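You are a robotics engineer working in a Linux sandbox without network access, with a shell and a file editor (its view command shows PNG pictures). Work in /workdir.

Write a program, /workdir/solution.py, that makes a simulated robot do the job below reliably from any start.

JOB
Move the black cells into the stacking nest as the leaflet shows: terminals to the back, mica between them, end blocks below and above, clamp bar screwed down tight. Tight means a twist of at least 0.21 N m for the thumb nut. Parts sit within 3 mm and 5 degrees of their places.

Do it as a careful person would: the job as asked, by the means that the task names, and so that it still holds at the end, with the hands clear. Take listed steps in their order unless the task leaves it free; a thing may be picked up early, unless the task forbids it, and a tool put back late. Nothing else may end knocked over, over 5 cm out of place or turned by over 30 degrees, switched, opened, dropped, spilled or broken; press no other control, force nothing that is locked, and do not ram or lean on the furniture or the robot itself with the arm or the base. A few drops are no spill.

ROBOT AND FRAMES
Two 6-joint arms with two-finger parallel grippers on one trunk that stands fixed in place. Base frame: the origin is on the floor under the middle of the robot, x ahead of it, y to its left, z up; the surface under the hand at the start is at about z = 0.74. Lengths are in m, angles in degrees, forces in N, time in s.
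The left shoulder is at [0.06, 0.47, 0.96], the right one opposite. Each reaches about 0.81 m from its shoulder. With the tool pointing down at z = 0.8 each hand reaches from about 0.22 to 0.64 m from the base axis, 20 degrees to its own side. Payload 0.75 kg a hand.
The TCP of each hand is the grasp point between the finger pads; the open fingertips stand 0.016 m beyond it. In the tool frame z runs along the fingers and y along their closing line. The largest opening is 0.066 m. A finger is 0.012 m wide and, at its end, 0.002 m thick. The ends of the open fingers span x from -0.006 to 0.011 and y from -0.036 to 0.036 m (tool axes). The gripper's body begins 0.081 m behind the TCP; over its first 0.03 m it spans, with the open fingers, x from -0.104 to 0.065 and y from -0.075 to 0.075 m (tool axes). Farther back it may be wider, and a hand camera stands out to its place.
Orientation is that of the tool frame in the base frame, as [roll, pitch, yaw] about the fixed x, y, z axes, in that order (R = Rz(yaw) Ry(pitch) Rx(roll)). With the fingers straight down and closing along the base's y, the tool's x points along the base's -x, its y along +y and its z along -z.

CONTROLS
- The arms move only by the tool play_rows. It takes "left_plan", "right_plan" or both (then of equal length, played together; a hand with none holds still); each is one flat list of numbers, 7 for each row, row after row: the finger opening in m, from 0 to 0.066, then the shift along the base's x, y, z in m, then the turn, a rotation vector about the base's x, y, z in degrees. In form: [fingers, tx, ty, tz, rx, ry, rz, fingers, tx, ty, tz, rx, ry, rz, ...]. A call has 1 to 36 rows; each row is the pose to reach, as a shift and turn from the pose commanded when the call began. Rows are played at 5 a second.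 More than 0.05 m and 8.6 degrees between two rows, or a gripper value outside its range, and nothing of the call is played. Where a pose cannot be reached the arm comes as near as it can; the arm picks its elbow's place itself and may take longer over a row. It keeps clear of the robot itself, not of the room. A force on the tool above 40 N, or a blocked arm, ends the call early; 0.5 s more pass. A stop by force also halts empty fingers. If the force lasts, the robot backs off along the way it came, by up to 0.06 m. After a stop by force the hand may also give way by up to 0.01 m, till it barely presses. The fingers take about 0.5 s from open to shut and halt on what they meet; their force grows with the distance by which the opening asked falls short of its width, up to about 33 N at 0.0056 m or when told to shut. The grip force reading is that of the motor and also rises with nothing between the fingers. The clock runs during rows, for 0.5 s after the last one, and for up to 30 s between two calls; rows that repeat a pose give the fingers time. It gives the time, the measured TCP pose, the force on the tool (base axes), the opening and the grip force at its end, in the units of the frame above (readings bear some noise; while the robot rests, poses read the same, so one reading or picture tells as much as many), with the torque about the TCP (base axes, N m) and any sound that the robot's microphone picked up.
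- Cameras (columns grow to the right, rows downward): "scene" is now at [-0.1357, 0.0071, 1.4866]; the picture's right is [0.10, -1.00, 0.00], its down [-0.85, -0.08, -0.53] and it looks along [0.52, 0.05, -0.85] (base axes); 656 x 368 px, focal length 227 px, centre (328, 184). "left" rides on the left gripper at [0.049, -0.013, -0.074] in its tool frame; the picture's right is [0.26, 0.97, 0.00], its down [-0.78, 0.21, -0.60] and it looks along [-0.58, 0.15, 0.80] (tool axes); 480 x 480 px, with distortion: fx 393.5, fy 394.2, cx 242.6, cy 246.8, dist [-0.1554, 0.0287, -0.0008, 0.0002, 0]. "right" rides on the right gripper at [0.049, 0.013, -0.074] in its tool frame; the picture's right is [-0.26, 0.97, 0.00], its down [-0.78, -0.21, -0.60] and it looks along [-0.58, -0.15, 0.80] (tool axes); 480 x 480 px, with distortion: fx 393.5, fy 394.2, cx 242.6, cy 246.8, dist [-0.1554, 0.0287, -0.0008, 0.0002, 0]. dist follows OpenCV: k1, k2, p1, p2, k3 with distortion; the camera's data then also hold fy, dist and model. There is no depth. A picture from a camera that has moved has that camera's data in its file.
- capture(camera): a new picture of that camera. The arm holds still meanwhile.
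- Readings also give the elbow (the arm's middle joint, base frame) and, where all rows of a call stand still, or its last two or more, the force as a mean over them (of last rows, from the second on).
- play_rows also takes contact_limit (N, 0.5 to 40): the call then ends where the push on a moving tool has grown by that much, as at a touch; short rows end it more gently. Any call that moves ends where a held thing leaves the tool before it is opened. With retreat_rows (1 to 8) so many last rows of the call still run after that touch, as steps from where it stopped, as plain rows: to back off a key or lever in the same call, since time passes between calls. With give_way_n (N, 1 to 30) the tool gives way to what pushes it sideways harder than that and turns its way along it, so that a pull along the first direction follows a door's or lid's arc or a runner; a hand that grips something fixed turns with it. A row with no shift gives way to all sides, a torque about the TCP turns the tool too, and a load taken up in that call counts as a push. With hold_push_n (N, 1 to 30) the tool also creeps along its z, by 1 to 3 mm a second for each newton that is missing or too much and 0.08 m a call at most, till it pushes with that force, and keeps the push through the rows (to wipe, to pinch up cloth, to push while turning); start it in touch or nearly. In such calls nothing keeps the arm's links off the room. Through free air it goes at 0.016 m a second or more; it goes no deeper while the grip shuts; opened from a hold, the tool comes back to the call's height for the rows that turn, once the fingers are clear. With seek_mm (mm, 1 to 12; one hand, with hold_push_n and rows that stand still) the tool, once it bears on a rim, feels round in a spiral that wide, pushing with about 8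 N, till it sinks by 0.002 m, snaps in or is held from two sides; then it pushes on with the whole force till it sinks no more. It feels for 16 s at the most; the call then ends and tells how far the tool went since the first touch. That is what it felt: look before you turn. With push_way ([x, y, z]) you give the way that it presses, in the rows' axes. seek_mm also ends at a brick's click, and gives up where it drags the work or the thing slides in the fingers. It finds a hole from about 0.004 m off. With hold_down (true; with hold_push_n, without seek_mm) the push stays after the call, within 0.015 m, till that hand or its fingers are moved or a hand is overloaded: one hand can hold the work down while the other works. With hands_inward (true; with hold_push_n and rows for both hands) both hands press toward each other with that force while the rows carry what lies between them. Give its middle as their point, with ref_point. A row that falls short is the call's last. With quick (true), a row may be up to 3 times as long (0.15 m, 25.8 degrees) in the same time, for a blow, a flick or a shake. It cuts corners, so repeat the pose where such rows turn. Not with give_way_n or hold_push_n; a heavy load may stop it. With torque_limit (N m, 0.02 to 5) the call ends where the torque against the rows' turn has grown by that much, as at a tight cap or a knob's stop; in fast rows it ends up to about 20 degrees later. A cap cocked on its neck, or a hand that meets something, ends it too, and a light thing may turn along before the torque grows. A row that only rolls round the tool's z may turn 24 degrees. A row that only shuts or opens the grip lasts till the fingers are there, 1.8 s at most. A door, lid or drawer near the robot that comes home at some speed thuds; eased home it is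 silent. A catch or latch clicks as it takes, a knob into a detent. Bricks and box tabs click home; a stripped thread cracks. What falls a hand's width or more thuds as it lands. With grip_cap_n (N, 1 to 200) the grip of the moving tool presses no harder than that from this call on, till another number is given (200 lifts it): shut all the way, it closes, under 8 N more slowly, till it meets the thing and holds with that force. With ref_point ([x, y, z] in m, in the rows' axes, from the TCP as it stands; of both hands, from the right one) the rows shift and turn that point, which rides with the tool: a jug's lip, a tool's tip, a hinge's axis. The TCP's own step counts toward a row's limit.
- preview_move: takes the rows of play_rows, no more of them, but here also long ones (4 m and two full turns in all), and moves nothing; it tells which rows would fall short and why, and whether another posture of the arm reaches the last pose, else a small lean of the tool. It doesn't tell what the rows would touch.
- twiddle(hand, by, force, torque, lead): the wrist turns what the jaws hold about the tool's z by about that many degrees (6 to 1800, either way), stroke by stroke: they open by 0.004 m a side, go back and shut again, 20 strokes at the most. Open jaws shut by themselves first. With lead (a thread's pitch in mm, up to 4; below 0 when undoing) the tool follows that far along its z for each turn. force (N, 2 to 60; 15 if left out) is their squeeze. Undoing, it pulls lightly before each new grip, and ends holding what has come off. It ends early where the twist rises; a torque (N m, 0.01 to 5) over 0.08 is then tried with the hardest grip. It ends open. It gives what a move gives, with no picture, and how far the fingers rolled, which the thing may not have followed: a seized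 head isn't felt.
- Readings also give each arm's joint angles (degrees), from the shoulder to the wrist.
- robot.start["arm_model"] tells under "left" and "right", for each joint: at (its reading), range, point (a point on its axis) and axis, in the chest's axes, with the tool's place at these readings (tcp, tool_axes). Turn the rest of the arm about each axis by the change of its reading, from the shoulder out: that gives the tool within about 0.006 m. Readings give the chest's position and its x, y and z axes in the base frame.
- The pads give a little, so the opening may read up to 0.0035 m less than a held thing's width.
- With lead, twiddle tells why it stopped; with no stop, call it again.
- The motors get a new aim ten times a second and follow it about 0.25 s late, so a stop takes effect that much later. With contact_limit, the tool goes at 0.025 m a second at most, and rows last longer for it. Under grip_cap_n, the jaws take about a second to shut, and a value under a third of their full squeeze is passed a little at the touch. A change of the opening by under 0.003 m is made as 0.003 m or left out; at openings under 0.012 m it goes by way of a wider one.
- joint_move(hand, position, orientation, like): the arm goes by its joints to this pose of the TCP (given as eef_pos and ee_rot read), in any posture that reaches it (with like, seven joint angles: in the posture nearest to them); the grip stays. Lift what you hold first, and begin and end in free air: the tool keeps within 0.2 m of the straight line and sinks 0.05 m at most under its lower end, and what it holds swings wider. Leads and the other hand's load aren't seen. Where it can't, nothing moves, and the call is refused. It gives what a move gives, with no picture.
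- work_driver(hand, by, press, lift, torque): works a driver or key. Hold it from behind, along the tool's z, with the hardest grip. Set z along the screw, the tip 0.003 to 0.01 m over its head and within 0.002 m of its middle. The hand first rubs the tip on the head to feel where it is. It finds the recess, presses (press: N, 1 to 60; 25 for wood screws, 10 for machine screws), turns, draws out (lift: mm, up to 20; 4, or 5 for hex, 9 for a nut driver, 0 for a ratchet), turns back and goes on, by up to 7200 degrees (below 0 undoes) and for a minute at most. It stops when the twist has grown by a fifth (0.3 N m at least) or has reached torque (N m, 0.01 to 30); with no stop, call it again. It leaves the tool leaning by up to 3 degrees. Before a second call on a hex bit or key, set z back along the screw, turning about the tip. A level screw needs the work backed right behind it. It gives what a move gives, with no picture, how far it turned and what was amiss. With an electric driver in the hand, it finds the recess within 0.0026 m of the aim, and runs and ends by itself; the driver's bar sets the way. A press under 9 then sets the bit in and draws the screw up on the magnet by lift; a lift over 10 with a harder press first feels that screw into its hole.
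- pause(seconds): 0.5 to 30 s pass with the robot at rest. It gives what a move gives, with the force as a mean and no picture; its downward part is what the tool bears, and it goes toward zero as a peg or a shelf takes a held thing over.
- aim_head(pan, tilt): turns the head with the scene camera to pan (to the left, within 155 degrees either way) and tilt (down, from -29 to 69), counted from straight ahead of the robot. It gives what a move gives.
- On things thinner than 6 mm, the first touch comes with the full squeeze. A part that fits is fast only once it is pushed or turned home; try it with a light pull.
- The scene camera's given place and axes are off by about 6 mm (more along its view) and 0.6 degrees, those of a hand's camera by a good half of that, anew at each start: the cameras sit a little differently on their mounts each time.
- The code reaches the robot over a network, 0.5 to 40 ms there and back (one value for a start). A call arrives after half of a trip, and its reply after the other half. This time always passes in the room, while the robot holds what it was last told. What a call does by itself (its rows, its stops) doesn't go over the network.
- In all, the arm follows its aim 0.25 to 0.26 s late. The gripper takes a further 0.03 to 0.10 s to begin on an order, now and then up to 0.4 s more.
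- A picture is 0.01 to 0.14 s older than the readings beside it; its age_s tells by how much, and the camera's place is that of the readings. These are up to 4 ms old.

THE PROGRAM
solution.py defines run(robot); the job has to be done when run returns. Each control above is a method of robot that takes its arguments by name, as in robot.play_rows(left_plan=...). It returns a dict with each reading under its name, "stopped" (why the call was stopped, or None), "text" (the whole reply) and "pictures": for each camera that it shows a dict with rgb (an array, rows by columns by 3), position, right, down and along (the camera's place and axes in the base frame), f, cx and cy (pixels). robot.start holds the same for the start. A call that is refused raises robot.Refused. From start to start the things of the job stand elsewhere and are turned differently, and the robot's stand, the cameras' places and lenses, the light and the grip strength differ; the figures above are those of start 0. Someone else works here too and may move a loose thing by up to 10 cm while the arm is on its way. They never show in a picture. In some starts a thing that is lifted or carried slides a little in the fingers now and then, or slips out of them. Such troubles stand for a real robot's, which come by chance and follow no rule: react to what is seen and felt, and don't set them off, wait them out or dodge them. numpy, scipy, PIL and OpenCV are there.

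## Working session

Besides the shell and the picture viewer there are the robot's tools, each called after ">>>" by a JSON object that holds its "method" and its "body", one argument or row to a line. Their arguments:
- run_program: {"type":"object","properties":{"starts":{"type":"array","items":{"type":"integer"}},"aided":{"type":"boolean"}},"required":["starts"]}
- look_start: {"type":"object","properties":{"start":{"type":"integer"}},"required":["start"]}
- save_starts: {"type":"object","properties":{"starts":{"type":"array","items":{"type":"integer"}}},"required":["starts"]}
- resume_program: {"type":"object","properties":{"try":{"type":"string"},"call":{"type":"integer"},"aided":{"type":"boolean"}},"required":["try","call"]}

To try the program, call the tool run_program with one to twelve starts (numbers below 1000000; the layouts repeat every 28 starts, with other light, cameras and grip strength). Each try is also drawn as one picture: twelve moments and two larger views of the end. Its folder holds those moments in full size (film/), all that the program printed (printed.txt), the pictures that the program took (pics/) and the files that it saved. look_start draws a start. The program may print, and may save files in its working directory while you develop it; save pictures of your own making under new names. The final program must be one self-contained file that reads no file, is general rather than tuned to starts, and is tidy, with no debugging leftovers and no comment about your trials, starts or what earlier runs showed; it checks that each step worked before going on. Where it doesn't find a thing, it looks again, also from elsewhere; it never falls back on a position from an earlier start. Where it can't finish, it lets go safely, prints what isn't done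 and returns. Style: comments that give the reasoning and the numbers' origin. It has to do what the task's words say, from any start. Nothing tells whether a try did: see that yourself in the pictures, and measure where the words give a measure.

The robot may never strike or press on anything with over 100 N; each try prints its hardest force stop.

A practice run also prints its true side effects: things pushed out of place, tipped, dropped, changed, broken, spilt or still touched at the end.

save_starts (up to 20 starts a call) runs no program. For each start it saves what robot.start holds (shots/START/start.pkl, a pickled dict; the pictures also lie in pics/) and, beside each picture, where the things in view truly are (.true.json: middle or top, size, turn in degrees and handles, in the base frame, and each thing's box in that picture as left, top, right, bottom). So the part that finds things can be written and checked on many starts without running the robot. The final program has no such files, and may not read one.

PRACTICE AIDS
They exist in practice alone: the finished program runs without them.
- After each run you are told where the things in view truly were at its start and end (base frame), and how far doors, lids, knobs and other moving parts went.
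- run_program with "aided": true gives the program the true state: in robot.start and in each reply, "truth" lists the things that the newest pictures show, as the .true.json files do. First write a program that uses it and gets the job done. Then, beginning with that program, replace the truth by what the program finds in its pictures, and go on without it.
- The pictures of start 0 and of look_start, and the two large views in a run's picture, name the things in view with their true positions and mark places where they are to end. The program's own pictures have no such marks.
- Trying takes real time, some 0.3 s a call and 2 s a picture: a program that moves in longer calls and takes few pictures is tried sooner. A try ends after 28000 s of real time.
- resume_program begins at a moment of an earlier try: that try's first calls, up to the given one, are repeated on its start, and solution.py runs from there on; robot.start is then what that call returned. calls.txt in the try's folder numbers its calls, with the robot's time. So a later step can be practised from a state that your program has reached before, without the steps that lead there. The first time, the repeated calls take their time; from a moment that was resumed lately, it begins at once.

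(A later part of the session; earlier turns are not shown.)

>>> {"method": "run_program", "body": {
  "starts": [86,61,64,72,74,77,78,80,81,83]
}}

```text
start 86: the program ran to its end; ended at 1648 s after 772 calls; force stops 0; side effects: none; picture: runs/038_start86/film.png
truly, at the start (base frame, m): end block middle [0.34, -0.16, 0.756], turned -90.0 degrees; black cell middle [0.385, 0.257, 0.763], turned -90.0 degrees; mica strip middle [0.314, -0.33, 0.751], turned -90.0 degrees; black cell middle [0.471, 0.257, 0.763], turned 90.0 degrees; mica strip middle [0.42, -0.166, 0.751], turned -88.0 degrees; black cell middle [0.565, 0.257, 0.763], turned -90.0 degrees; mica strip middle [0.433, -0.366, 0.75], turned -89.0 degrees; black cell middle [0.385, 0.43, 0.763], turned -90.0 degrees; mica strip middle [0.51, -0.16, 0.751], turned -90.0 degrees; black cell middle [0.475, 0.43, 0.763], turned -90.0 degrees; mica strip middle [0.548, -0.334, 0.751], turned -96.0 degrees; black cell middle [0.561, 0.43, 0.763], turned 90.0 degrees; end block middle [0.596, -0.16, 0.756], turned -78.0 degrees; clamp bar middle [0.373, 0.05, 0.746], turned -90.0 degrees; thumb nut middle [0.304, 0.24, 0.749], turned 51.0 degrees; thumb nut middle [0.326, 0.084, 0.749], turned -87.0 degrees
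truly, at the end (base frame, m): end block middle [0.48, 0.05, 0.768], turned -90.0 degrees; black cell middle [0.482, 0.051, 0.798], turned -90.0 degrees; mica strip middle [0.479, 0.05, 0.857], turned -90.0 degrees; black cell middle [0.482, 0.049, 0.865], turned -90.0 degrees; mica strip middle [0.479, 0.05, 0.806], turned 90.0 degrees; black cell middle [0.481, 0.051, 0.831], turned -90.0 degrees; mica strip middle [0.479, 0.051, 0.789], turned 90.0 degrees; black cell middle [0.482, 0.049, 0.781], turned -90.0 degrees; mica strip middle [0.48, 0.049, 0.823], turned -90.0 degrees; black cell middle [0.481, 0.051, 0.814], turned -90.0 degrees; black cell middle [0.481, 0.051, 0.848], turned -90.0 degrees; end block middle [0.48, 0.05, 0.878], turned -90.0 degrees; clamp bar middle [0.479, 0.051, 0.891], turned -90.0 degrees; thumb nut middle [0.48, -0.047, 0.906], turned 120.0 degrees; thumb nut middle [0.48, 0.147, 0.906], turned -118.0 degrees; blue cell middle [0.395, -0.66, 0.797], turned 90.0 degrees
    stroke 7 0 F[-3.6, -4.2, -0.4] T[0.07, -0.1, 0.09]  [-1.3  2.7  0.6] 22 22
    stroke 8 0 F[-4.7, -5.5, 0.4] T[0.17, 0.05, 0.09]  [-2.1  2.9  0.2] 22 22
  look177 c693 right fix 361/382 d=[ 0.2 -0.   0.1  0.  -0.  -0. ] | 61/68 d=[ 0.1  0.2 -0.  -0.1 -0.  -0. ]
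    nut [0.1, -96.8, 169.7, -0.1, -0.0, -0.0] 0.8356164383561644
    stroke 9 0 F[-3.1, -5.7, -0.1] T[0.11, -0.09, 0.08]  [-1.6  2.6  0.4] 22 22
    stroke 10 0 F[-6.4, -7.3, 1.0] T[0.09, -0.05, 0.09]  [-2.3  3.7  0.5] 22 22
    stroke 11 0 F[-3.9, -4.5, -0.7] T[0.1, -0.08, 0.11]  [-0.9  2.2  0.6] 22 22
    stroke 12 0 F[-5.8, -6.3, 0.5] T[0.15, 0.17, 0.05]  [-2.5  3.4  0.6] 22 22
  look178 c712 right fix 366/389 d=[ 0. -0. -0.  0.  0.  0.] | 61/66 d=[ 0.   0.2  0.  -0.1 -0.   0. ]
    nut [0.0, -96.8, 167.9, -0.1, -0.0, 0.0] 0.8591549295774648
    stroke 13 0 F[-4.7, -6.9, 1.2] T[0.15, 0.06, 0.1]  [-1.6  2.6  0.5] 22 22
    stroke 14 0 F[-5.9, -6.1, 1.3] T[0.13, -0.09, 0.08]  [-1.6  2.7  0.5] 22 22
    stroke 15 0 F[-4.6, -4.7, 0.8] T[0.12, -0.12, 0.08]  [-1.2  2.3  0.7] 22 22
    STOP F[0.6, 1.1, -0.3] T[-0.07, -0.16, -0.21] stopped in row 12 (right hand): the torque grew by the amount asked; the commanded pose is now the measured one
    stroke 16 0 F[-0.4, 1.3, -0.8] T[-0.22, -0.04, -0.08]  [-1.6  0.7  0.5] 9 22
  look179 c733 right fix 381/402 d=[-0.2  0.2  0.2 -0.   0.  -0. ] | 57/58 d=[ 0.1  0.2  0.1 -0.   0.  -0. ]
    nut [0.1, -96.8, 166.4, -0.0, 0.0, -0.0] 0.9047619047619048
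    stroke 17 5 F[-10.9, -11.5, 6.6] T[-0.04, 0.47, 0.63]  [-6.1 -3.3  0.6] 10 22
    stroke 18 4 F[-22.4, -23.2, 10.9] T[-0.26, 0.39, 0.25]  [-10.1  -8.7   0.8] 10 22
  look180 c745 right fix 382/405 d=[ 0.   0.2 -0.  -0.  -0.   0. ] | 56/59 d=[ 0.   0.2  0.1 -0.  -0.  -0. ]
    nut [0.0, -96.8, 166.5, -0.0, -0.0, -0.0] 0.875
    stroke 19 3 F[-22.3, -22.9, 11.9] T[-0.15, 0.56, 0.29]  [-10.6  -8.6   0.3] 10 22
  look181 c753 right fix 382/399 d=[ 0.1 -0.1 -0.1 -0.  -0.   0. ] | 51/55 d=[ 0.   0.2 -0.  -0.  -0.  -0. ]
    nut [0.0, -96.8, 166.5, -0.0, -0.0, -0.0] 0.85
    stroke 20 2 F[6.1, 4.7, -1.3] T[0.02, 0.16, 0.22]  [-1.8  0.5  0.2] 10 22
  look182 c760 right fix 371/391 d=[ 0.1  0.  -0.   0.1 -0.   0. ] | 56/65 d=[ 0.1  0.2 -0.1 -0.1 -0.  -0. ]
    nut [0.1, -96.8, 166.4, -0.1, -0.0, -0.0] 0.8
    twists [0.38, 0.48, 0.42, 0.28, 0.19, 0.52, 0.45]
    stroke 21 1 F[5.1, 4.5, -0.1] T[-0.13, 0.07, 0.45]  [-0.6  0.3  0.2] 7 22
CHECKPOINT 16 call 771 t=1313.5,1642.5 cpu=306
Done: the stack is built and clamped.

start 61: the program ran to its end; ended at 1576 s after 713 calls; force stops 0; side effects: none; picture: runs/038_start61/film.png
truly, at the start (base frame, m): end block middle [0.312, -0.164, 0.756], turned -92.0 degrees; black cell middle [0.385, 0.257, 0.763], turned -90.0 degrees; mica strip middle [0.345, -0.337, 0.751], turned -90.0 degrees; black cell middle [0.471, 0.257, 0.763], turned 90.0 degrees; mica strip middle [0.416, -0.167, 0.751], turned -91.0 degrees; black cell middle [0.565, 0.257, 0.763], turned -90.0 degrees; mica strip middle [0.422, -0.341, 0.751], turned -91.0 degrees; black cell middle [0.385, 0.43, 0.763], turned -90.0 degrees; mica strip middle [0.504, -0.168, 0.751], turned -91.0 degrees; black cell middle [0.475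, 0.43, 0.763], turned -90.0 degrees; mica strip middle [0.51, -0.335, 0.751], turned -89.0 degrees; black cell middle [0.561, 0.43, 0.763], turned 90.0 degrees; end block middle [0.605, -0.135, 0.756], turned -113.0 degrees; clamp bar middle [0.368, 0.045, 0.746], turned -89.0 degrees; thumb nut middle [0.305, 0.143, 0.749], turned 92.0 degrees; thumb nut middle [0.312, 0.09, 0.749], turned -56.0 degrees
truly, at the end (base frame, m): end block middle [0.48, 0.051, 0.768], turned 90.0 degrees; black cell middle [0.481, 0.051, 0.781], turned -90.0 degrees; mica strip middle [0.481, 0.05, 0.823], turned -90.0 degrees; black cell middle [0.483, 0.05, 0.865], turned -90.0 degrees; mica strip middle [0.48, 0.05, 0.857], turned -90.0 degrees; black cell middle [0.481, 0.05, 0.831], turned -90.0 degrees; mica strip middle [0.479, 0.05, 0.789], turned 90.0 degrees; black cell middle [0.482, 0.051, 0.798], turned -90.0 degrees; black cell middle [0.481, 0.051, 0.814], turned -90.0 degrees; mica strip middle [0.48, 0.05, 0.84], turned -90.0 degrees; black cell middle [0.482, 0.05, 0.848], turned -90.0 degrees; end block middle [0.48, 0.05, 0.878], turned -90.0 degrees; clamp bar middle [0.48, 0.05, 0.891], turned -90.0 degrees; thumb nut middle [0.48, 0.147, 0.906], turned 61.0 degrees; thumb nut middle [0.48, -0.047, 0.906], turned -101.0 degrees; blue cell middle [0.395, -0.66, 0.797], turned 90.0 degrees
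22 22
  look165 c623 right fix 360/392 d=[-0.2 -0.2  0.2 -0.1  0.1 -0. ] | 46/57 d=[ 0.1  0.1 -0.  -0.  -0.   0. ]
    nut [0.1, -96.9, 171.5, -0.0, -0.0, 0.0] 0.7419354838709677
    stroke 5 0 F[-6.1, -7.1, 2.2] T[-0.13, -0.14, 0.06]  [-0.1  0.3  0.4] 22 22
    stroke 6 0 F[-7.3, -8.8, 2.7] T[0.08, 0.08, 0.07]  [ 0.6 -0.1  0.1] 22 22
    stroke 7 0 F[-4.4, -7.4, 2.6] T[-0.15, 0.26, 0.11]  [ 0.9 -0.1  0.3] 22 22
    stroke 8 0 F[-7.3, -8.6, 2.4] T[0.05, 0.01, 0.08]  [-0.4  1.   0.3] 22 22
  look166 c641 right fix 344/377 d=[-0.  -0.  -0.1 -0.  -0.   0. ] | 52/66 d=[ 0.1  0.1  0.2 -0.  -0.   0. ]
    nut [0.1, -96.9, 169.8, -0.0, -0.0, 0.0] 0.7323943661971831
    stroke 9 0 F[-7.9, -8.9, 2.6] T[0.09, 0.08, 0.05]  [-0.1  1.   0.3] 22 22
    stroke 10 0 F[-5.6, -7.1, 2.1] T[0.05, 0.04, 0.06]  [-0.1  1.   0.4] 22 22
    stroke 11 0 F[-6.8, -8.7, 2.3] T[0.09, 0.01, 0.07]  [0.5 0.3 0.4] 22 22
    stroke 12 0 F[-4.0, -6.9, 1.0] T[-0.11, 0.22, 0.07]  [1.  0.2 0.5] 22 22
  look167 c659 right fix 344/379 d=[ 0.1  0.2 -0.1  0.  -0.   0. ] | 57/65 d=[ 0.2  0.1 -0.1 -0.1 -0.   0. ]
    nut [0.2, -96.9, 167.9, -0.1, -0.0, 0.0] 0.8142857142857143
    stroke 13 0 F[-5.7, -7.2, 1.6] T[0.09, 0.05, 0.13]  [ 0.6 -0.1  0.1] 22 22
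    stroke 14 0 F[-4.9, -7.1, 1.3] T[0.04, 0.21, 0.08]  [ 1.5 -0.7  0.6] 22 22
    stroke 15 0 F[-5.9, -7.4, 1.2] T[0.15, 0.01, 0.06]  [0.3 0.2 0.5] 22 22
    STOP F[-0.7, 1.1, -1.4] T[-0.09, -0.17, -0.23] stopped in row 15 (right hand): the torque grew by the amount asked; the commanded pose is now the measured one
    stroke 16 0 F[-3.7, -4.4, 0.7] T[0.18, 0.12, 0.17]  [ 0.7  1.6 -0.3] 11 22
  look168 c680 right fix 334/368 d=[-0.1  0.   0.3 -0.   0.   0. ] | 60/65 d=[ 0.1  0.1  0.1 -0.  -0.   0. ]
    nut [0.1, -96.9, 166.4, -0.0, -0.0, 0.0] 0.8571428571428571
    stroke 17 5 F[6.1, 5.2, 0.4] T[-0.12, 0.19, 0.34]  [ 0.7  2.1 -0.8] 10 22
    stroke 18 4 F[5.3, 3.7, 0.4] T[-0.01, 0.21, 0.44]  [ 0.6  1.6 -0.1] 10 22
    stroke 19 3 F[5.3, 4.5, -1.1] T[-0.07, 0.14, 0.42]  [ 0.7  1.  -0.2] 10 22
    stroke 20 2 F[5.3, 4.9, -0.9] T[-0.03, 0.16, 0.44]  [ 0.9  1.2 -0.2] 10 22
  look169 c702 right fix 335/373 d=[-0.2  0.4 -0.3  0.   0.1 -0. ] | 58/67 d=[ 0.1  0.1 -0.1 -0.1  0.   0. ]
    nut [0.1, -96.9, 166.3, -0.1, 0.0, 0.0] 0.8055555555555556
    twists [0.4, 0.1, 0.31, 0.51, 0.45, 0.34, 0.17]
    stroke 21 1 F[3.2, 4.3, -0.6] T[-0.06, 0.06, 0.17]  [-0.1 -0.  -0.4] 7 22
CHECKPOINT 16 call 712 t=1183.4,1570.4 cpu=285
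Done: the stack is built and clamped.

start 64: the program ran to its end; ended at 1661 s after 782 calls; force stops 0; side effects: none; picture: runs/038_start64/film.png
truly, at the start (base frame, m): end block middle [0.346, -0.159, 0.756], turned -87.0 degrees; black cell middle [0.385, 0.257, 0.763], turned -90.0 degrees; mica strip middle [0.338, -0.337, 0.751], turned -90.0 degrees; black cell middle [0.471, 0.257, 0.763], turned 90.0 degrees; mica strip middle [0.421, -0.166, 0.751], turned -89.0 degrees; black cell middle [0.565, 0.257, 0.763], turned -90.0 degrees; mica strip middle [0.424, -0.33, 0.751], turned -91.0 degrees; black cell middle [0.385, 0.43, 0.763], turned -90.0 degrees; mica strip middle [0.519, -0.163, 0.751], turned -85.0 degrees; black cell middle [0.475, 0.43, 0.763], turned -90.0 degrees; mica strip middle [0.501, -0.329, 0.751], turned -93.0 degrees; black cell middle [0.561, 0.43, 0.763], turned 90.0 degrees; end block middle [0.651, -0.161, 0.751], turned -92.0 degrees; clamp bar middle [0.373, 0.05, 0.746], turned -90.0 degrees; thumb nut middle [0.305, 0.136, 0.749], turned -105.0 degrees; thumb nut middle [0.317, 0.026, 0.749], turned -77.0 degrees
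truly, at the end (base frame, m): end block middle [0.479, 0.05, 0.768], turned 90.0 degrees; black cell middle [0.482, 0.051, 0.798], turned -90.0 degrees; mica strip middle [0.48, 0.05, 0.789], turned 90.0 degrees; black cell middle [0.483, 0.05, 0.865], turned -90.0 degrees; mica strip middle [0.479, 0.05, 0.806], turned -90.0 degrees; black cell middle [0.482, 0.051, 0.814], turned -90.0 degrees; mica strip middle [0.479, 0.049, 0.857], turned -90.0 degrees; black cell middle [0.482, 0.051, 0.781], turned -90.0 degrees; mica strip middle [0.48, 0.05, 0.823], turned -90.0 degrees; black cell middle [0.481, 0.05, 0.831], turned -90.0 degrees; mica strip middle [0.48, 0.05, 0.84], turned 90.0 degrees; black cell middle [0.482, 0.049, 0.848], turned -90.0 degrees; end block middle [0.48, 0.05, 0.878], turned -89.0 degrees; clamp bar middle [0.479, 0.05, 0.891], turned -90.0 degrees; thumb nut middle [0.48, 0.147, 0.906], turned -139.0 degrees; thumb nut middle [0.48, -0.047, 0.906], turned -108.0 degrees
 c698 right fix 438/466 d=[ 0.1  0.2 -0.2  0.   0.  -0. ] | 56/60 d=[-0.   0.1 -0.1 -0.  -0.   0. ]
    nut [-0.0, -96.9, 171.3, -0.0, -0.0, 0.0] 0.8615384615384616
    stroke 5 0 F[-6.8, -9.0, -0.1] T[0.15, -0.04, 0.06]  [-1.5 -0.2 -2.1] 22 22
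    stroke 6 0 F[-6.0, -8.6, -1.4] T[0.15, -0.07, 0.05]  [-1.4  0.3 -2.1] 22 22
    stroke 7 0 F[-6.8, -10.4, 1.6] T[0.22, 0.07, 0.1]  [-1.5  0.3 -2. ] 22 22
    stroke 8 0 F[-5.1, -7.9, -1.1] T[0.2, 0.0, 0.05]  [-0.  -1.3 -1.9] 22 22
  look183 c715 right fix 441/465 d=[-0.1 -0.2  0.2  0.   0.   0. ] | 60/62 d=[ 0.   0.2  0.  -0.1 -0.   0. ]
    nut [0.0, -96.8, 169.5, -0.1, -0.0, 0.0] 0.8955223880597015
    stroke 9 0 F[-6.0, -7.5, -0.4] T[0.15, 0.13, 0.07]  [-1.9  0.3 -2. ] 22 22
    stroke 10 0 F[-7.1, -9.7, -0.2] T[0.23, -0.13, 0.08]  [-0.4 -0.7 -2. ] 22 22
    stroke 11 0 F[-7.1, -8.3, -0.1] T[0.15, -0.05, 0.1]  [-1.3 -0.3 -2.2] 22 22
    stroke 12 0 F[-5.9, -8.5, -0.2] T[0.18, -0.08, 0.08]  [-0.1 -1.  -2. ] 22 22
  look184 c732 right fix 451/471 d=[ 0.1  0.1 -0.1  0.  -0.  -0. ] | 54/60 d=[-0.1  0.2  0.  -0.1 -0.   0. ]
    nut [-0.1, -96.8, 167.7, -0.1, -0.0, 0.0] 0.8307692307692308
    stroke 13 0 F[-6.3, -8.5, -0.6] T[0.13, -0.13, 0.09]  [-0.5 -0.8 -1.9] 22 22
    stroke 14 0 F[-7.6, -9.5, 0.3] T[0.21, 0.01, 0.06]  [-2.2  0.8 -2.2] 22 22
    stroke 15 0 F[-7.2, -8.0, 0.8] T[0.18, -0.12, 0.09]  [-1.5  0.2 -2.2] 22 22
    STOP F[-0.6, 1.1, -4.3] T[0.01, -0.29, -0.28] stopped in row 8 (right hand): the torque grew by the amount asked; the commanded pose is now the measured one
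    stroke 16 0 F[0.5, -0.8, 1.4] T[-0.16, 0.35, 0.17]  [-0.4 -0.2 -0.6] 6 22
  look185 c751 right fix 419/444 d=[-0.2 -0.2  0.1 -0.   0.1 -0. ] | 49/53 d=[-0.1  0.2  0.  -0.1 -0.   0. ]
    nut [-0.1, -96.8, 166.2, -0.1, -0.0, 0.0] 0.8448275862068966
    stroke 17 5 F[6.7, 4.6, -0.8] T[0.05, 0.23, 0.61]  [ 0.3  1.8 -0.6] 10 22
    stroke 18 4 F[6.5, 4.4, -0.3] T[0.1, 0.24, 0.6]  [ 0.5  0.4 -1.2] 10 22
    stroke 19 3 F[8.3, 7.0, -1.7] T[0.04, 0.28, 0.57]  [ 0.5 -0.2 -1.3] 10 22
    stroke 20 2 F[6.8, 4.9, -0.9] T[-0.03, 0.2, 0.43]  [ 0.5  1.1 -1. ] 10 22
  look186 c771 right fix 446/469 d=[ 0.  -0.1  0.2  0.1  0.   0. ] | 53/60 d=[ 0.   0.2 -0.  -0.1 -0.   0. ]
    nut [0.0, -96.8, 166.2, -0.1, -0.0, 0.0] 0.8153846153846154
    twists [0.41, 0.32, 0.23, 0.33, 0.54, 0.42, 0.41]
    stroke 21 1 F[4.4, 3.6, 0.1] T[-0.02, 0.18, 0.41]  [ 0.1  0.7 -0.7] 7 22
CHECKPOINT 16 call 781 t=1284.9,1655.6 cpu=294
Done: the stack is built and clamped.

start 72: the program ran to its end; ended at 1506 s after 729 calls; force stops 0; side effects: none; picture: runs/038_start72/film.png
truly, at the start (base frame, m): end block middle [0.29, -0.11, 0.756], turned -90.0 degrees; black cell middle [0.335, 0.307, 0.763], turned -90.0 degrees; mica strip middle [0.269, -0.285, 0.751], turned -88.0 degrees; black cell middle [0.421, 0.307, 0.763], turned 90.0 degrees; mica strip middle [0.375, -0.11, 0.751], turned -91.0 degrees; black cell middle [0.515, 0.307, 0.763], turned -90.0 degrees; mica strip middle [0.38, -0.29, 0.751], turned -94.0 degrees; black cell middle [0.335, 0.48, 0.763], turned -90.0 degrees; mica strip middle [0.46, -0.11, 0.751], turned -90.0 degrees; black cell middle [0.425, 0.48, 0.763], turned -90.0 degrees; mica strip middle [0.48, -0.279, 0.751], turned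 -91.0 degrees; black cell middle [0.511, 0.48, 0.763], turned 90.0 degrees; end block middle [0.544, -0.092, 0.756], turned -86.0 degrees; clamp bar middle [0.33, 0.092, 0.746], turned -90.0 degrees; thumb nut middle [0.272, 0.151, 0.749], turned 33.0 degrees; thumb nut middle [0.28, 0.069, 0.749], turned -123.0 degrees
truly, at the end (base frame, m): end block middle [0.43, 0.1, 0.768], turned -90.0 degrees; black cell middle [0.433, 0.099, 0.781], turned -90.0 degrees; mica strip middle [0.43, 0.1, 0.857], turned -90.0 degrees; black cell middle [0.432, 0.099, 0.848], turned -90.0 degrees; mica strip middle [0.431, 0.099, 0.789], turned 90.0 degrees; black cell middle [0.432, 0.099, 0.814], turned -90.0 degrees; mica strip middle [0.431, 0.099, 0.806], turned 90.0 degrees; black cell middle [0.432, 0.1, 0.798], turned -89.0 degrees; mica strip middle [0.429, 0.099, 0.84], turned 90.0 degrees; black cell middle [0.431, 0.101, 0.831], turned -90.0 degrees; mica strip middle [0.431, 0.099, 0.823], turned -90.0 degrees; black cell middle [0.432, 0.1, 0.865], turned -90.0 degrees; end block middle [0.43, 0.1, 0.878], turned -90.0 degrees; clamp bar middle [0.429, 0.099, 0.891], turned -90.0 degrees; thumb nut middle [0.43, 0.197, 0.906], turned 1.0 degrees; thumb nut middle [0.43, 0.003, 0.906], turned -146.0 degrees
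1.  -1.5  0.4] 22 22
  look167 c645 left fix 149/160 d=[-0.   0.1 -0.   0.   0.  -0. ] | 41/53 d=[-0.   0.1  0.1  0.  -0.  -0. ]
    nut [-0.0, -96.9, 172.7, 0.0, -0.0, -0.0] 0.7068965517241379
    stroke 5 0 F[-5.0, 2.9, 0.1] T[-0.19, -0.2, 0.08]  [-0.2 -1.   0.1] 22 22
    stroke 6 0 F[-4.8, 3.9, 0.3] T[-0.15, -0.19, 0.11]  [ 0.7 -0.2  0.4] 22 22
    stroke 7 0 F[-4.7, 3.6, -0.5] T[-0.07, -0.14, 0.08]  [ 0.2 -0.7  0.3] 22 22
    stroke 8 0 F[-4.1, 2.1, -0.2] T[-0.03, -0.1, 0.12]  [-0.7 -1.4  0.4] 22 22
  look168 c664 left fix 151/169 d=[ 0.2  0.3  0.1  0.   0.  -0. ] | 51/55 d=[-0.1  0.   0.1  0.  -0.   0. ]
    nut [-0.1, -97.0, 171.0, 0.0, -0.0, 0.0] 0.85
    stroke 9 0 F[-4.7, 3.0, -0.4] T[-0.06, -0.11, 0.09]  [ 0.9 -0.4  0.4] 22 22
    stroke 10 0 F[-3.1, 3.0, -0.3] T[-0.17, -0.11, 0.05]  [ 0.6 -0.6  0.1] 22 22
    stroke 11 0 F[1.8, -2.0, 0.1] T[0.13, 0.03, 0.02]  [ 1.6 -0.   0.3] 22 22
    stroke 12 0 F[-4.3, 3.3, -0.4] T[-0.14, -0.19, 0.1]  [1.8 0.1 0.4] 22 22
  look169 c681 left fix 154/172 d=[ 0.1 -0.1 -0.2 -0.  -0.  -0. ] | 47/56 d=[-0.  -0.  -0.1 -0.  -0.  -0. ]
    nut [-0.0, -97.0, 169.1, -0.0, -0.0, -0.0] 0.7704918032786885
    stroke 13 0 F[-4.7, 3.9, 0.7] T[-0.19, -0.13, 0.09]  [1.5 0.2 0.3] 22 22
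    stroke 14 0 F[-4.7, 3.2, -0.1] T[-0.05, -0.12, 0.07]  [ 1.1 -0.2  0.2] 22 22
    stroke 15 0 F[-4.0, 4.6, -0.5] T[-0.12, -0.09, 0.11]  [1.1 0.4 0.3] 22 22
    STOP F[0.4, -1.0, 3.2] T[-0.01, 0.23, -0.16] stopped in row 17 (left hand): the torque grew by the amount asked; the commanded pose is now the measured one
    stroke 16 0 F[-5.2, 5.0, 0.4] T[-0.03, -0.39, 0.16]  [ 1.3  0.5 -0.3] 13 22
  look170 c700 left fix 114/129 d=[-0.3 -0.2  0.   0.  -0.   0. ] | 72/79 d=[ 0.1  0.1 -0.7 -0.   0.   0. ]
    nut [0.1, -96.9, 166.8, -0.0, 0.0, 0.0] 0.8571428571428571
    stroke 17 5 F[1.8, -4.2, 0.5] T[0.22, 0.1, 0.32]  [ 0.3  0.9 -0.2] 10 22
    stroke 18 4 F[1.4, -2.2, -1.1] T[0.0, -0.17, 0.35]  [ 0.3  0.1 -0.5] 10 22
    stroke 19 3 F[3.5, -5.1, 0.6] T[0.16, 0.03, 0.4]  [ 0.2  1.1 -0.8] 10 22
    stroke 20 2 F[3.6, -6.1, 0.6] T[0.21, -0.02, 0.42]  [ 1.   0.7 -0.3] 10 22
  look171 c718 left fix 169/186 d=[0.1 0.2 0.1 0.  0.  0. ] | 50/55 d=[-0.   0.   0.6  0.   0.  -0. ]
    nut [-0.0, -97.0, 167.4, 0.0, 0.0, -0.0] 0.8333333333333334
    twists [0.31, 0.28, 0.19, 0.46, 0.45, 0.38, 0.21]
    stroke 21 1 F[1.7, -3.3, 0.6] T[-0.01, -0.05, 0.21]  [ 1.   0.7 -0.2] 7 22
CHECKPOINT 16 call 728 t=1499.9,856.1 cpu=219
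Done: the stack is built and clamped.

start 74: the program ran to its end; ended at 1634 s after 739 calls; force stops 0; side effects: none; picture: runs/038_start74/film.png
truly, at the start (base frame, m): end block middle [0.353, -0.154, 0.756], turned -90.0 degrees; black cell middle [0.385, 0.257, 0.763], turned -90.0 degrees; mica strip middle [0.355, -0.334, 0.751], turned -88.0 degrees; black cell middle [0.471, 0.257, 0.763], turned 90.0 degrees; mica strip middle [0.425, -0.16, 0.751], turned -91.0 degrees; black cell middle [0.565, 0.257, 0.763], turned -90.0 degrees; mica strip middle [0.425, -0.335, 0.751], turned -90.0 degrees; black cell middle [0.385, 0.43, 0.763], turned -90.0 degrees; mica strip middle [0.51, -0.16, 0.751], turned -90.0 degrees; black cell middle [0.475, 0.43, 0.763], turned -90.0 degrees; mica strip middle [0.505, -0.34, 0.751], turned -86.0 degrees; black cell middle [0.561, 0.43, 0.763], turned 90.0 degrees; end block middle [0.624, -0.156, 0.756], turned -72.0 degrees; clamp bar middle [0.378, 0.048, 0.746], turned -89.0 degrees; thumb nut middle [0.314, 0.139, 0.749], turned -161.0 degrees; thumb nut middle [0.327, -0.004, 0.749], turned -1.0 degrees
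truly, at the end (base frame, m): end block middle [0.479, 0.05, 0.768], turned -90.0 degrees; black cell middle [0.482, 0.05, 0.781], turned -90.0 degrees; black cell middle [0.482, 0.05, 0.865], turned -90.0 degrees; black cell middle [0.481, 0.051, 0.814], turned -90.0 degrees; mica strip middle [0.48, 0.05, 0.857], turned 90.0 degrees; black cell middle [0.482, 0.05, 0.798], turned -90.0 degrees; mica strip middle [0.48, 0.051, 0.823], turned -90.0 degrees; black cell middle [0.482, 0.051, 0.831], turned -90.0 degrees; mica strip middle [0.48, 0.051, 0.84], turned 90.0 degrees; black cell middle [0.482, 0.05, 0.848], turned -90.0 degrees; end block middle [0.48, 0.05, 0.878], turned -90.0 degrees; clamp bar middle [0.481, 0.049, 0.891], turned -90.0 degrees; thumb nut middle [0.48, 0.147, 0.906], turned 164.0 degrees; thumb nut middle [0.48, -0.047, 0.906], turned -134.0 degrees; blue cell middle [0.395, -0.66, 0.797], turned 90.0 degrees; blue cell middle [0.395, -0.745, 0.797], turned -90.0 degrees
0.6] T[0.08, 0.08, 0.09]  [1.4 0.4 1.1] 22 22
  look168 c656 right fix 413/449 d=[-0.   0.   0.1  0.  -0.   0.1] | 51/59 d=[ 0.   0.1 -0.1 -0.  -0.   0. ]
    nut [0.0, -96.9, 171.2, -0.0, -0.0, 0.0] 0.796875
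    stroke 5 0 F[-4.4, -5.8, 0.1] T[0.08, 0.09, 0.06]  [1.3 0.2 0.9] 22 22
    stroke 6 0 F[-4.9, -6.1, 0.8] T[0.07, 0.04, 0.07]  [1.4 0.6 0.7] 22 22
    stroke 7 0 F[-3.7, -4.7, 0.1] T[0.12, -0.1, 0.06]  [1.1 0.2 1. ] 22 22
    stroke 8 0 F[-2.7, -5.0, 0.3] T[0.08, 0.06, 0.06]  [0.9 0.2 1. ] 22 22
  look169 c673 right fix 420/438 d=[ 0.2 -0.   0.1  0.  -0.1  0. ] | 52/63 d=[-0.   0.1  0.1 -0.  -0.   0. ]
    nut [-0.0, -96.9, 169.4, -0.0, -0.0, 0.0] 0.7647058823529411
    stroke 9 0 F[-2.8, -4.6, 0.7] T[0.15, -0.02, 0.09]  [1.  0.7 1.1] 22 22
    stroke 10 0 F[-4.1, -5.6, 1.0] T[0.22, -0.02, 0.1]  [ 1.4 -0.2  1. ] 22 22
    stroke 11 0 F[-2.1, -3.1, 0.8] T[-0.1, 0.23, 0.11]  [1.1 0.3 1.1] 22 22
    stroke 12 0 F[-3.4, -4.4, 1.4] T[0.12, -0.07, 0.07]  [0.  0.7 0.9] 22 22
  look170 c690 right fix 401/437 d=[-0.4 -0.1  0.1 -0.   0.1  0. ] | 55/58 d=[ 0.1  0.1 -0.  -0.  -0.   0. ]
    nut [0.1, -96.9, 167.6, -0.0, -0.0, 0.0] 0.873015873015873
    stroke 13 0 F[-4.2, -4.8, 1.2] T[0.11, 0.08, 0.09]  [-0.1  1.5  0.7] 22 22
    stroke 14 0 F[-3.5, -4.8, 0.4] T[0.1, 0.01, 0.05]  [1.1 0.4 0.8] 22 22
    stroke 15 0 F[-3.1, -5.0, 0.0] T[0.11, 0.12, 0.11]  [ 1.8 -0.3  1. ] 22 22
    STOP F[0.0, 1.9, 5.1] T[-0.38, -0.1, -0.37] stopped in row 22 (right hand): the torque grew by the amount asked; the commanded pose is now the measured one
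    stroke 16 0 F[-5.3, -4.3, 2.6] T[0.05, -0.05, 0.0]  [0.8 0.8 0.6] 17 22
  look171 c710 right fix 424/454 d=[ 0.1  0.3 -0.2  0.  -0.  -0. ] | 50/52 d=[-0.1  0.2  0.  -0.  -0.   0. ]
    nut [-0.1, -96.8, 165.8, -0.0, -0.0, 0.0] 0.8771929824561403
    stroke 17 5 F[6.9, 4.7, -0.7] T[-0.15, 0.09, 0.48]  [0.7 1.2 0.2] 10 22
    stroke 18 4 F[8.4, 6.2, -0.2] T[-0.2, 0.09, 0.39]  [0.3 1.8 0.1] 10 22
    stroke 19 3 F[3.8, 2.9, -1.6] T[0.06, 0.04, 0.51]  [0.6 0.8 0.3] 10 22
    stroke 20 2 F[7.7, 6.6, -2.8] T[-0.13, 0.11, 0.47]  [ 0.4  1.8 -0. ] 10 22
  look172 c728 right fix 412/440 d=[ 0.3  0.  -0.   0.   0.  -0. ] | 56/60 d=[-0.   0.2  0.1 -0.  -0.   0. ]
    nut [-0.0, -96.8, 165.9, -0.0, -0.0, 0.0] 0.8615384615384616
    twists [0.38, 0.38, 0.2, 0.38, 0.66, 0.26, 0.38]
    stroke 21 1 F[4.6, 2.8, 0.5] T[-0.09, 0.06, 0.38]  [ 0.4 -0.  -0.6] 7 22
CHECKPOINT 16 call 738 t=1269.0,1628.3 cpu=298
Done: the stack is built and clamped.

start 77: the program ran to its end; ended at 1728 s after 819 calls; force stops 0; side effects: none; picture: runs/038_start77/film.png
truly, at the start (base frame, m): end block middle [0.349, -0.158, 0.756], turned -93.0 degrees; black cell middle [0.385, 0.257, 0.763], turned -90.0 degrees; mica strip middle [0.324, -0.338, 0.751], turned -88.0 degrees; black cell middle [0.471, 0.257, 0.763], turned 90.0 degrees; mica strip middle [0.425, -0.16, 0.751], turned -91.0 degrees; black cell middle [0.565, 0.257, 0.763], turned -90.0 degrees; mica strip middle [0.403, -0.336, 0.751], turned -84.0 degrees; black cell middle [0.385, 0.43, 0.763], turned -90.0 degrees; mica strip middle [0.511, -0.163, 0.751], turned -94.0 degrees; black cell middle [0.475, 0.43, 0.763], turned -90.0 degrees; mica strip middle [0.519, -0.339, 0.751], turned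 -87.0 degrees; black cell middle [0.561, 0.43, 0.763], turned 90.0 degrees; end block middle [0.601, -0.187, 0.756], turned -90.0 degrees; clamp bar middle [0.375, 0.057, 0.746], turned -90.0 degrees; thumb nut middle [0.319, -0.045, 0.749], turned -89.0 degrees; thumb nut middle [0.306, 0.02, 0.749], turned 94.0 degrees
truly, at the end (base frame, m): end block middle [0.479, 0.051, 0.768], turned -90.0 degrees; black cell middle [0.482, 0.051, 0.814], turned -90.0 degrees; mica strip middle [0.481, 0.05, 0.806], turned -90.0 degrees; black cell middle [0.481, 0.051, 0.865], turned -90.0 degrees; mica strip middle [0.479, 0.051, 0.789], turned 90.0 degrees; black cell middle [0.482, 0.049, 0.831], turned -90.0 degrees; mica strip middle [0.479, 0.049, 0.84], turned 90.0 degrees; black cell middle [0.482, 0.051, 0.798], turned -90.0 degrees; mica strip middle [0.48, 0.049, 0.823], turned -90.0 degrees; black cell middle [0.482, 0.051, 0.781], turned -90.0 degrees; black cell middle [0.482, 0.051, 0.848], turned -90.0 degrees; end block middle [0.481, 0.049, 0.878], turned -90.0 degrees; clamp bar middle [0.481, 0.049, 0.891], turned -90.0 degrees; thumb nut middle [0.48, 0.147, 0.906], turned -117.0 degrees; thumb nut middle [0.48, -0.047, 0.906], turned 53.0 degrees; blue cell middle [0.395, -0.66, 0.797], turned 90.0 degrees

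    stroke 5 0 F[-2.9, -4.6, 0.6] T[0.19, -0.12, 0.12]  [-1.9  2.2 -0.2] 22 22
    stroke 6 0 F[-1.4, -3.5, -0.6] T[-0.05, -0.07, 0.1]  [-0.6  0.7 -0.1] 22 22
    stroke 7 0 F[0.2, -0.4, 0.5] T[0.0, -0.02, 0.07]  [-0.3  0.5 -0.5] 22 22
    stroke 8 0 F[-2.6, -4.1, -0.5] T[0.12, 0.01, 0.11]  [-1.5  1.7 -0.1] 22 22
  look189 c746 right fix 396/425 d=[ 0.3  0.3  0.1  0.1 -0.1 -0. ] | 60/66 d=[ 0.1  0.1 -0.  -0.1 -0.   0. ]
    nut [0.1, -96.9, 169.7, -0.1, -0.0, 0.0] 0.8450704225352113
    stroke 9 0 F[-0.3, -1.7, -0.7] T[0.1, -0.02, 0.11]  [-2.4  2.4 -0.3] 22 22
    stroke 10 0 F[-1.2, -3.2, -0.2] T[-0.09, -0.05, 0.14]  [-2.7  2.3 -0.2] 22 22
    stroke 11 0 F[-2.4, -3.6, -0.2] T[0.03, -0.08, 0.1]  [-1.8  2.2 -0.7] 22 22
    stroke 12 0 F[-0.3, -1.9, 0.9] T[0.05, -0.05, 0.12]  [-1.   0.8 -0.4] 22 22
  look190 c764 right fix 401/428 d=[ 0.1 -0.1 -0.   0.   0.  -0. ] | 57/66 d=[ 0.1  0.2  0.  -0.  -0.   0. ]
    nut [0.1, -96.8, 167.9, -0.0, -0.0, 0.0] 0.8028169014084507
    stroke 13 0 F[-0.6, -2.7, 0.2] T[0.04, 0.04, 0.09]  [-3.1  2.8 -0.7] 22 22
    stroke 14 0 F[-0.2, -1.4, -0.4] T[0.07, -0.11, 0.1]  [-1.8  1.6 -0.6] 22 22
    stroke 15 0 F[-1.0, -3.2, -0.7] T[0.13, -0.03, 0.08]  [-1.5  1.4 -0.5] 22 22
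    STOP F[-0.8, -1.5, 0.4] T[-0.05, -0.2, -0.17] stopped in row 15 (right hand): the torque grew by the amount asked; the commanded pose is now the measured one
    stroke 16 0 F[-0.1, 0.6, 1.2] T[-0.09, 0.14, 0.05]  [-1.4 -0.2  0.2] 11 22
  look191 c784 right fix 403/414 d=[ 0.   0.   0.1 -0.   0.  -0. ] | 53/60 d=[ 0.   0.2  0.  -0.  -0.   0. ]
    nut [0.0, -96.8, 166.3, -0.0, -0.0, 0.0] 0.8153846153846154
    stroke 17 5 F[-0.5, -1.1, -0.4] T[-0.06, 0.21, 0.2]  [-3.4 -3.2  0.1] 10 22
    stroke 18 4 F[-0.6, -1.0, 0.8] T[-0.03, 0.1, 0.34]  [-2.6 -4.5  0.3] 10 22
    stroke 19 3 F[-12.6, -15.4, 6.0] T[-0.1, 0.47, 0.42]  [-6.5 -9.8 -0. ] 10 22
  look192 c800 right fix 404/425 d=[-0.   0.1  0.2 -0.  -0.  -0. ] | 57/59 d=[ 0.1  0.2  0.1 -0.   0.   0. ]
    nut [0.1, -96.8, 166.3, -0.0, 0.0, 0.0] 0.890625
    stroke 20 2 F[-13.0, -15.5, 7.5] T[-0.17, 0.49, 0.47]  [-6.2 -8.4  0.3] 10 22
  look193 c807 right fix 402/417 d=[-0.   0.3  0.1  0.   0.   0. ] | 58/59 d=[ 0.1  0.2  0.  -0.   0.   0. ]
    nut [0.1, -96.8, 166.3, -0.0, 0.0, 0.0] 0.90625
    twists [0.16, 0.22, 0.32, 0.44, 0.35, 0.26, 0.42]
    stroke 21 1 F[-3.4, -7.4, 3.6] T[-0.18, 0.17, 0.42]  [-2.  -5.7 -0.2] 7 22
CHECKPOINT 16 call 818 t=1257.0,1722.5 cpu=313
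Done: the stack is built and clamped.

start 78: the program ran to its end; ended at 1819 s after 898 calls; force stops 0; side effects: none; picture: runs/038_start78/film.png
truly, at the start (base frame, m): end block middle [0.336, -0.153, 0.756], turned -97.0 degrees; black cell middle [0.385, 0.257, 0.763], turned -90.0 degrees; mica strip middle [0.334, -0.365, 0.75], turned -92.0 degrees; black cell middle [0.471, 0.257, 0.763], turned 90.0 degrees; mica strip middle [0.416, -0.158, 0.751], turned -89.0 degrees; black cell middle [0.565, 0.257, 0.763], turned -90.0 degrees; mica strip middle [0.416, -0.333, 0.751], turned -87.0 degrees; black cell middle [0.385, 0.43, 0.763], turned -90.0 degrees; mica strip middle [0.509, -0.161, 0.751], turned -94.0 degrees; black cell middle [0.475, 0.43, 0.763], turned -90.0 degrees; mica strip middle [0.504, -0.336, 0.751], turned -95.0 degrees; black cell middle [0.561, 0.43, 0.763], turned 90.0 degrees; end block middle [0.636, -0.17, 0.753], turned -118.0 degrees; clamp bar middle [0.373, 0.05, 0.746], turned -90.0 degrees; thumb nut middle [0.575, -0.048, 0.749], turned 131.0 degrees; thumb nut middle [0.302, 0.128, 0.749], turned -64.0 degrees
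truly, at the end (base frame, m): end block middle [0.48, 0.05, 0.768], turned -90.0 degrees; black cell middle [0.482, 0.051, 0.781], turned -90.0 degrees; mica strip middle [0.48, 0.05, 0.789], turned 90.0 degrees; black cell middle [0.482, 0.049, 0.865], turned -90.0 degrees; mica strip middle [0.48, 0.05, 0.806], turned 90.0 degrees; black cell middle [0.483, 0.049, 0.831], turned -90.0 degrees; mica strip middle [0.479, 0.049, 0.84], turned -90.0 degrees; black cell middle [0.482, 0.051, 0.798], turned -90.0 degrees; mica strip middle [0.48, 0.051, 0.823], turned -90.0 degrees; black cell middle [0.482, 0.05, 0.814], turned -90.0 degrees; black cell middle [0.482, 0.051, 0.848], turned -90.0 degrees; end block middle [0.479, 0.049, 0.878], turned -90.0 degrees; clamp bar middle [0.48, 0.049, 0.891], turned -90.0 degrees; thumb nut middle [0.48, -0.047, 0.906], turned -129.0 degrees; thumb nut middle [0.48, 0.147, 0.906], turned 29.0 degrees; blue cell middle [0.395, -0.66, 0.797], turned 90.0 degrees
22
  look218 c815 right fix 390/404 d=[-0.1 -0.2 -0.  -0.  -0.   0.1] | 60/67 d=[ 0.   0.1  0.1 -0.   0.   0. ]
    nut [0.0, -96.9, 171.5, -0.0, 0.0, 0.0] 0.8333333333333334
    stroke 5 0 F[-5.8, -8.0, 0.5] T[0.24, -0.14, 0.05]  [ 1.9 -1.4 -0.4] 22 22
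    stroke 6 0 F[-5.6, -8.8, 0.3] T[0.26, -0.08, 0.07]  [ 1.  -0.7 -0.5] 22 22
    stroke 7 0 F[-4.9, -6.6, 1.0] T[0.3, -0.18, 0.06]  [ 2.2 -1.9 -0.4] 22 22
    stroke 8 0 F[-5.8, -9.0, -0.2] T[0.23, -0.09, 0.08]  [ 1.1 -0.8 -0.4] 22 22
  look219 c833 right fix 381/400 d=[ 0.1  0.4 -0.1  0.1  0.  -0.1] | 63/67 d=[-0.1  0.3 -0.1 -0.1 -0.   0. ]
    nut [-0.1, -96.7, 169.5, -0.1, -0.0, 0.0] 0.875
    stroke 9 0 F[-4.1, -7.2, -0.6] T[0.19, -0.12, 0.07]  [ 1.6 -1.4 -0.4] 22 22
    stroke 10 0 F[-3.9, -6.1, 0.5] T[0.23, -0.08, 0.04]  [ 0.  -0.6 -0.3] 22 22
    stroke 11 0 F[-2.7, -4.8, -0.3] T[0.16, -0.1, 0.06]  [ 1.8 -1.5 -0.7] 22 22
    stroke 12 0 F[-5.4, -8.1, 0.9] T[0.32, 0.05, 0.06]  [ 0.6 -0.9 -0.6] 22 22
  look220 c850 right fix 389/404 d=[ 0.  -0.3  0.  -0.   0.   0. ] | 58/65 d=[-0.   0.2  0.  -0.1 -0.   0. ]
    nut [-0.0, -96.8, 167.7, -0.1, -0.0, 0.0] 0.8285714285714286
    stroke 13 0 F[-3.4, -6.2, 0.6] T[0.23, -0.11, 0.09]  [ 1.  -0.6 -0.8] 22 22
    stroke 14 0 F[-4.4, -6.5, 0.7] T[0.21, -0.18, 0.08]  [ 1.3 -1.5 -0.6] 22 22
    stroke 15 0 F[-4.8, -8.0, -0.1] T[0.27, -0.1, 0.09]  [ 0.7 -0.9 -0.8] 22 22
    STOP F[0.9, 2.0, 2.3] T[-0.17, -0.04, -0.23] stopped in row 17 (right hand): the torque grew by the amount asked; the commanded pose is now the measured one
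    stroke 16 0 F[-1.4, -3.6, 1.2] T[0.39, 0.25, 0.21]  [ 0.5 -1.1 -0.6] 13 22
  look221 c869 right fix 409/421 d=[-0.1 -0.   0.1 -0.   0.   0. ] | 57/58 d=[ 0.   0.2  0.3 -0.   0.   0. ]
    nut [0.0, -96.8, 166.3, -0.0, 0.0, 0.0] 0.9047619047619048
    stroke 17 5 F[6.3, 5.1, -0.1] T[-0.05, 0.18, 0.22]  [-0.   0.1  0.1] 10 22
    stroke 18 4 F[6.9, 4.7, 0.0] T[-0.05, 0.14, 0.27]  [-0.2  0.2 -0.2] 10 22
    stroke 19 3 F[4.8, 4.4, -1.5] T[-0.05, 0.18, 0.28]  [ 0.4 -0.3  0. ] 10 22
    stroke 20 2 F[6.5, 5.1, -0.2] T[0.01, 0.16, 0.26]  [ 0.5  0.4 -0.2] 10 22
  look222 c887 right fix 385/395 d=[ 0.  -0.  -0.3  0.  -0.   0. ] | 63/64 d=[ 0.   0.2 -0.2 -0.1 -0.   0. ]
    nut [0.0, -96.8, 166.2, -0.1, -0.0, 0.0] 0.9130434782608695
    twists [0.24, 0.14, 0.36, 0.39, 0.32, 0.21, 0.15]
    stroke 21 1 F[4.8, 4.6, 0.0] T[-0.01, 0.17, 0.15]  [ 0.4 -0.1 -1.3] 7 22
CHECKPOINT 16 call 897 t=1437.4,1813.5 cpu=319
Done: the stack is built and clamped.

start 80: the program ran to its end; ended at 2331 s after 1103 calls; force stops 5, the hardest at 41 N; side effects: none; picture: runs/038_start80/film.png
truly, at the start (base frame, m): end block middle [0.363, -0.141, 0.754], turned -92.0 degrees; black cell middle [0.435, 0.207, 0.763], turned -90.0 degrees; mica strip middle [0.386, -0.325, 0.751], turned -90.0 degrees; black cell middle [0.521, 0.207, 0.763], turned 90.0 degrees; mica strip middle [0.472, -0.212, 0.751], turned -91.0 degrees; black cell middle [0.615, 0.207, 0.763], turned -90.0 degrees; mica strip middle [0.472, -0.382, 0.751], turned -90.0 degrees; black cell middle [0.435, 0.38, 0.763], turned -90.0 degrees; mica strip middle [0.579, -0.216, 0.751], turned -92.0 degrees; black cell middle [0.525, 0.38, 0.763], turned -90.0 degrees; mica strip middle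 [0.552, -0.382, 0.751], turned -87.0 degrees; black cell middle [0.611, 0.38, 0.763], turned 90.0 degrees; end block middle [0.654, -0.207, 0.756], turned -91.0 degrees; clamp bar middle [0.423, 0.0, 0.746], turned -90.0 degrees; thumb nut middle [0.352, 0.121, 0.749], turned -173.0 degrees; thumb nut middle [0.359, 0.029, 0.749], turned -36.0 degrees
truly, at the end (base frame, m): end block middle [0.53, 0.0, 0.768], turned -90.0 degrees; black cell middle [0.532, 0.0, 0.814], turned -90.0 degrees; mica strip middle [0.53, 0.0, 0.789], turned 90.0 degrees; black cell middle [0.532, -0.001, 0.865], turned -90.0 degrees; mica strip middle [0.53, 0.001, 0.84], turned -90.0 degrees; black cell middle [0.532, 0.0, 0.831], turned -90.0 degrees; mica strip middle [0.531, 0.001, 0.806], turned 90.0 degrees; black cell middle [0.532, 0.0, 0.781], turned -90.0 degrees; black cell middle [0.532, 0.0, 0.798], turned -90.0 degrees; mica strip middle [0.531, 0.001, 0.823], turned -90.0 degrees; black cell middle [0.532, 0.001, 0.848], turned -90.0 degrees; end block middle [0.531, 0.0, 0.878], turned -90.0 degrees; clamp bar middle [0.531, 0.0, 0.891], turned -90.0 degrees; thumb nut middle [0.53, -0.097, 0.906], turned 154.0 degrees; thumb nut middle [0.53, 0.097, 0.906], turned -49.0 degrees; blue cell middle [0.445, -0.71, 0.797], turned 90.0 degrees
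.1, 116.5, -0.1, -0.1, -0.0] 0 0
      head mica [-0.4, -0.0, 49.9, -0.0, -0.2, 179.9] 0 0
      head mica [0.4, -0.2, 67.3, 0.3, 0.2, 179.7] 0 0
      head mica [1.9, -0.5, 81.9, -0.4, 0.3, -0.0] 0 0
      head mica [-0.3, 0.2, 99.6, -0.1, 0.0, 180.0] 0 0
      head block [0.4, -1.4, 137.0, 1.4, 0.1, -0.3] 2 2
      head bar [0.7, -1.0, 150.2, -1.3, 0.1, -0.2] 34 43
      head nut [0.0, -97.0, 166.5, 0.0, 0.0, 0.0] 18 20
      head nut [0.0, 97.0, 166.3, 0.0, 0.0, 0.0] 20 20
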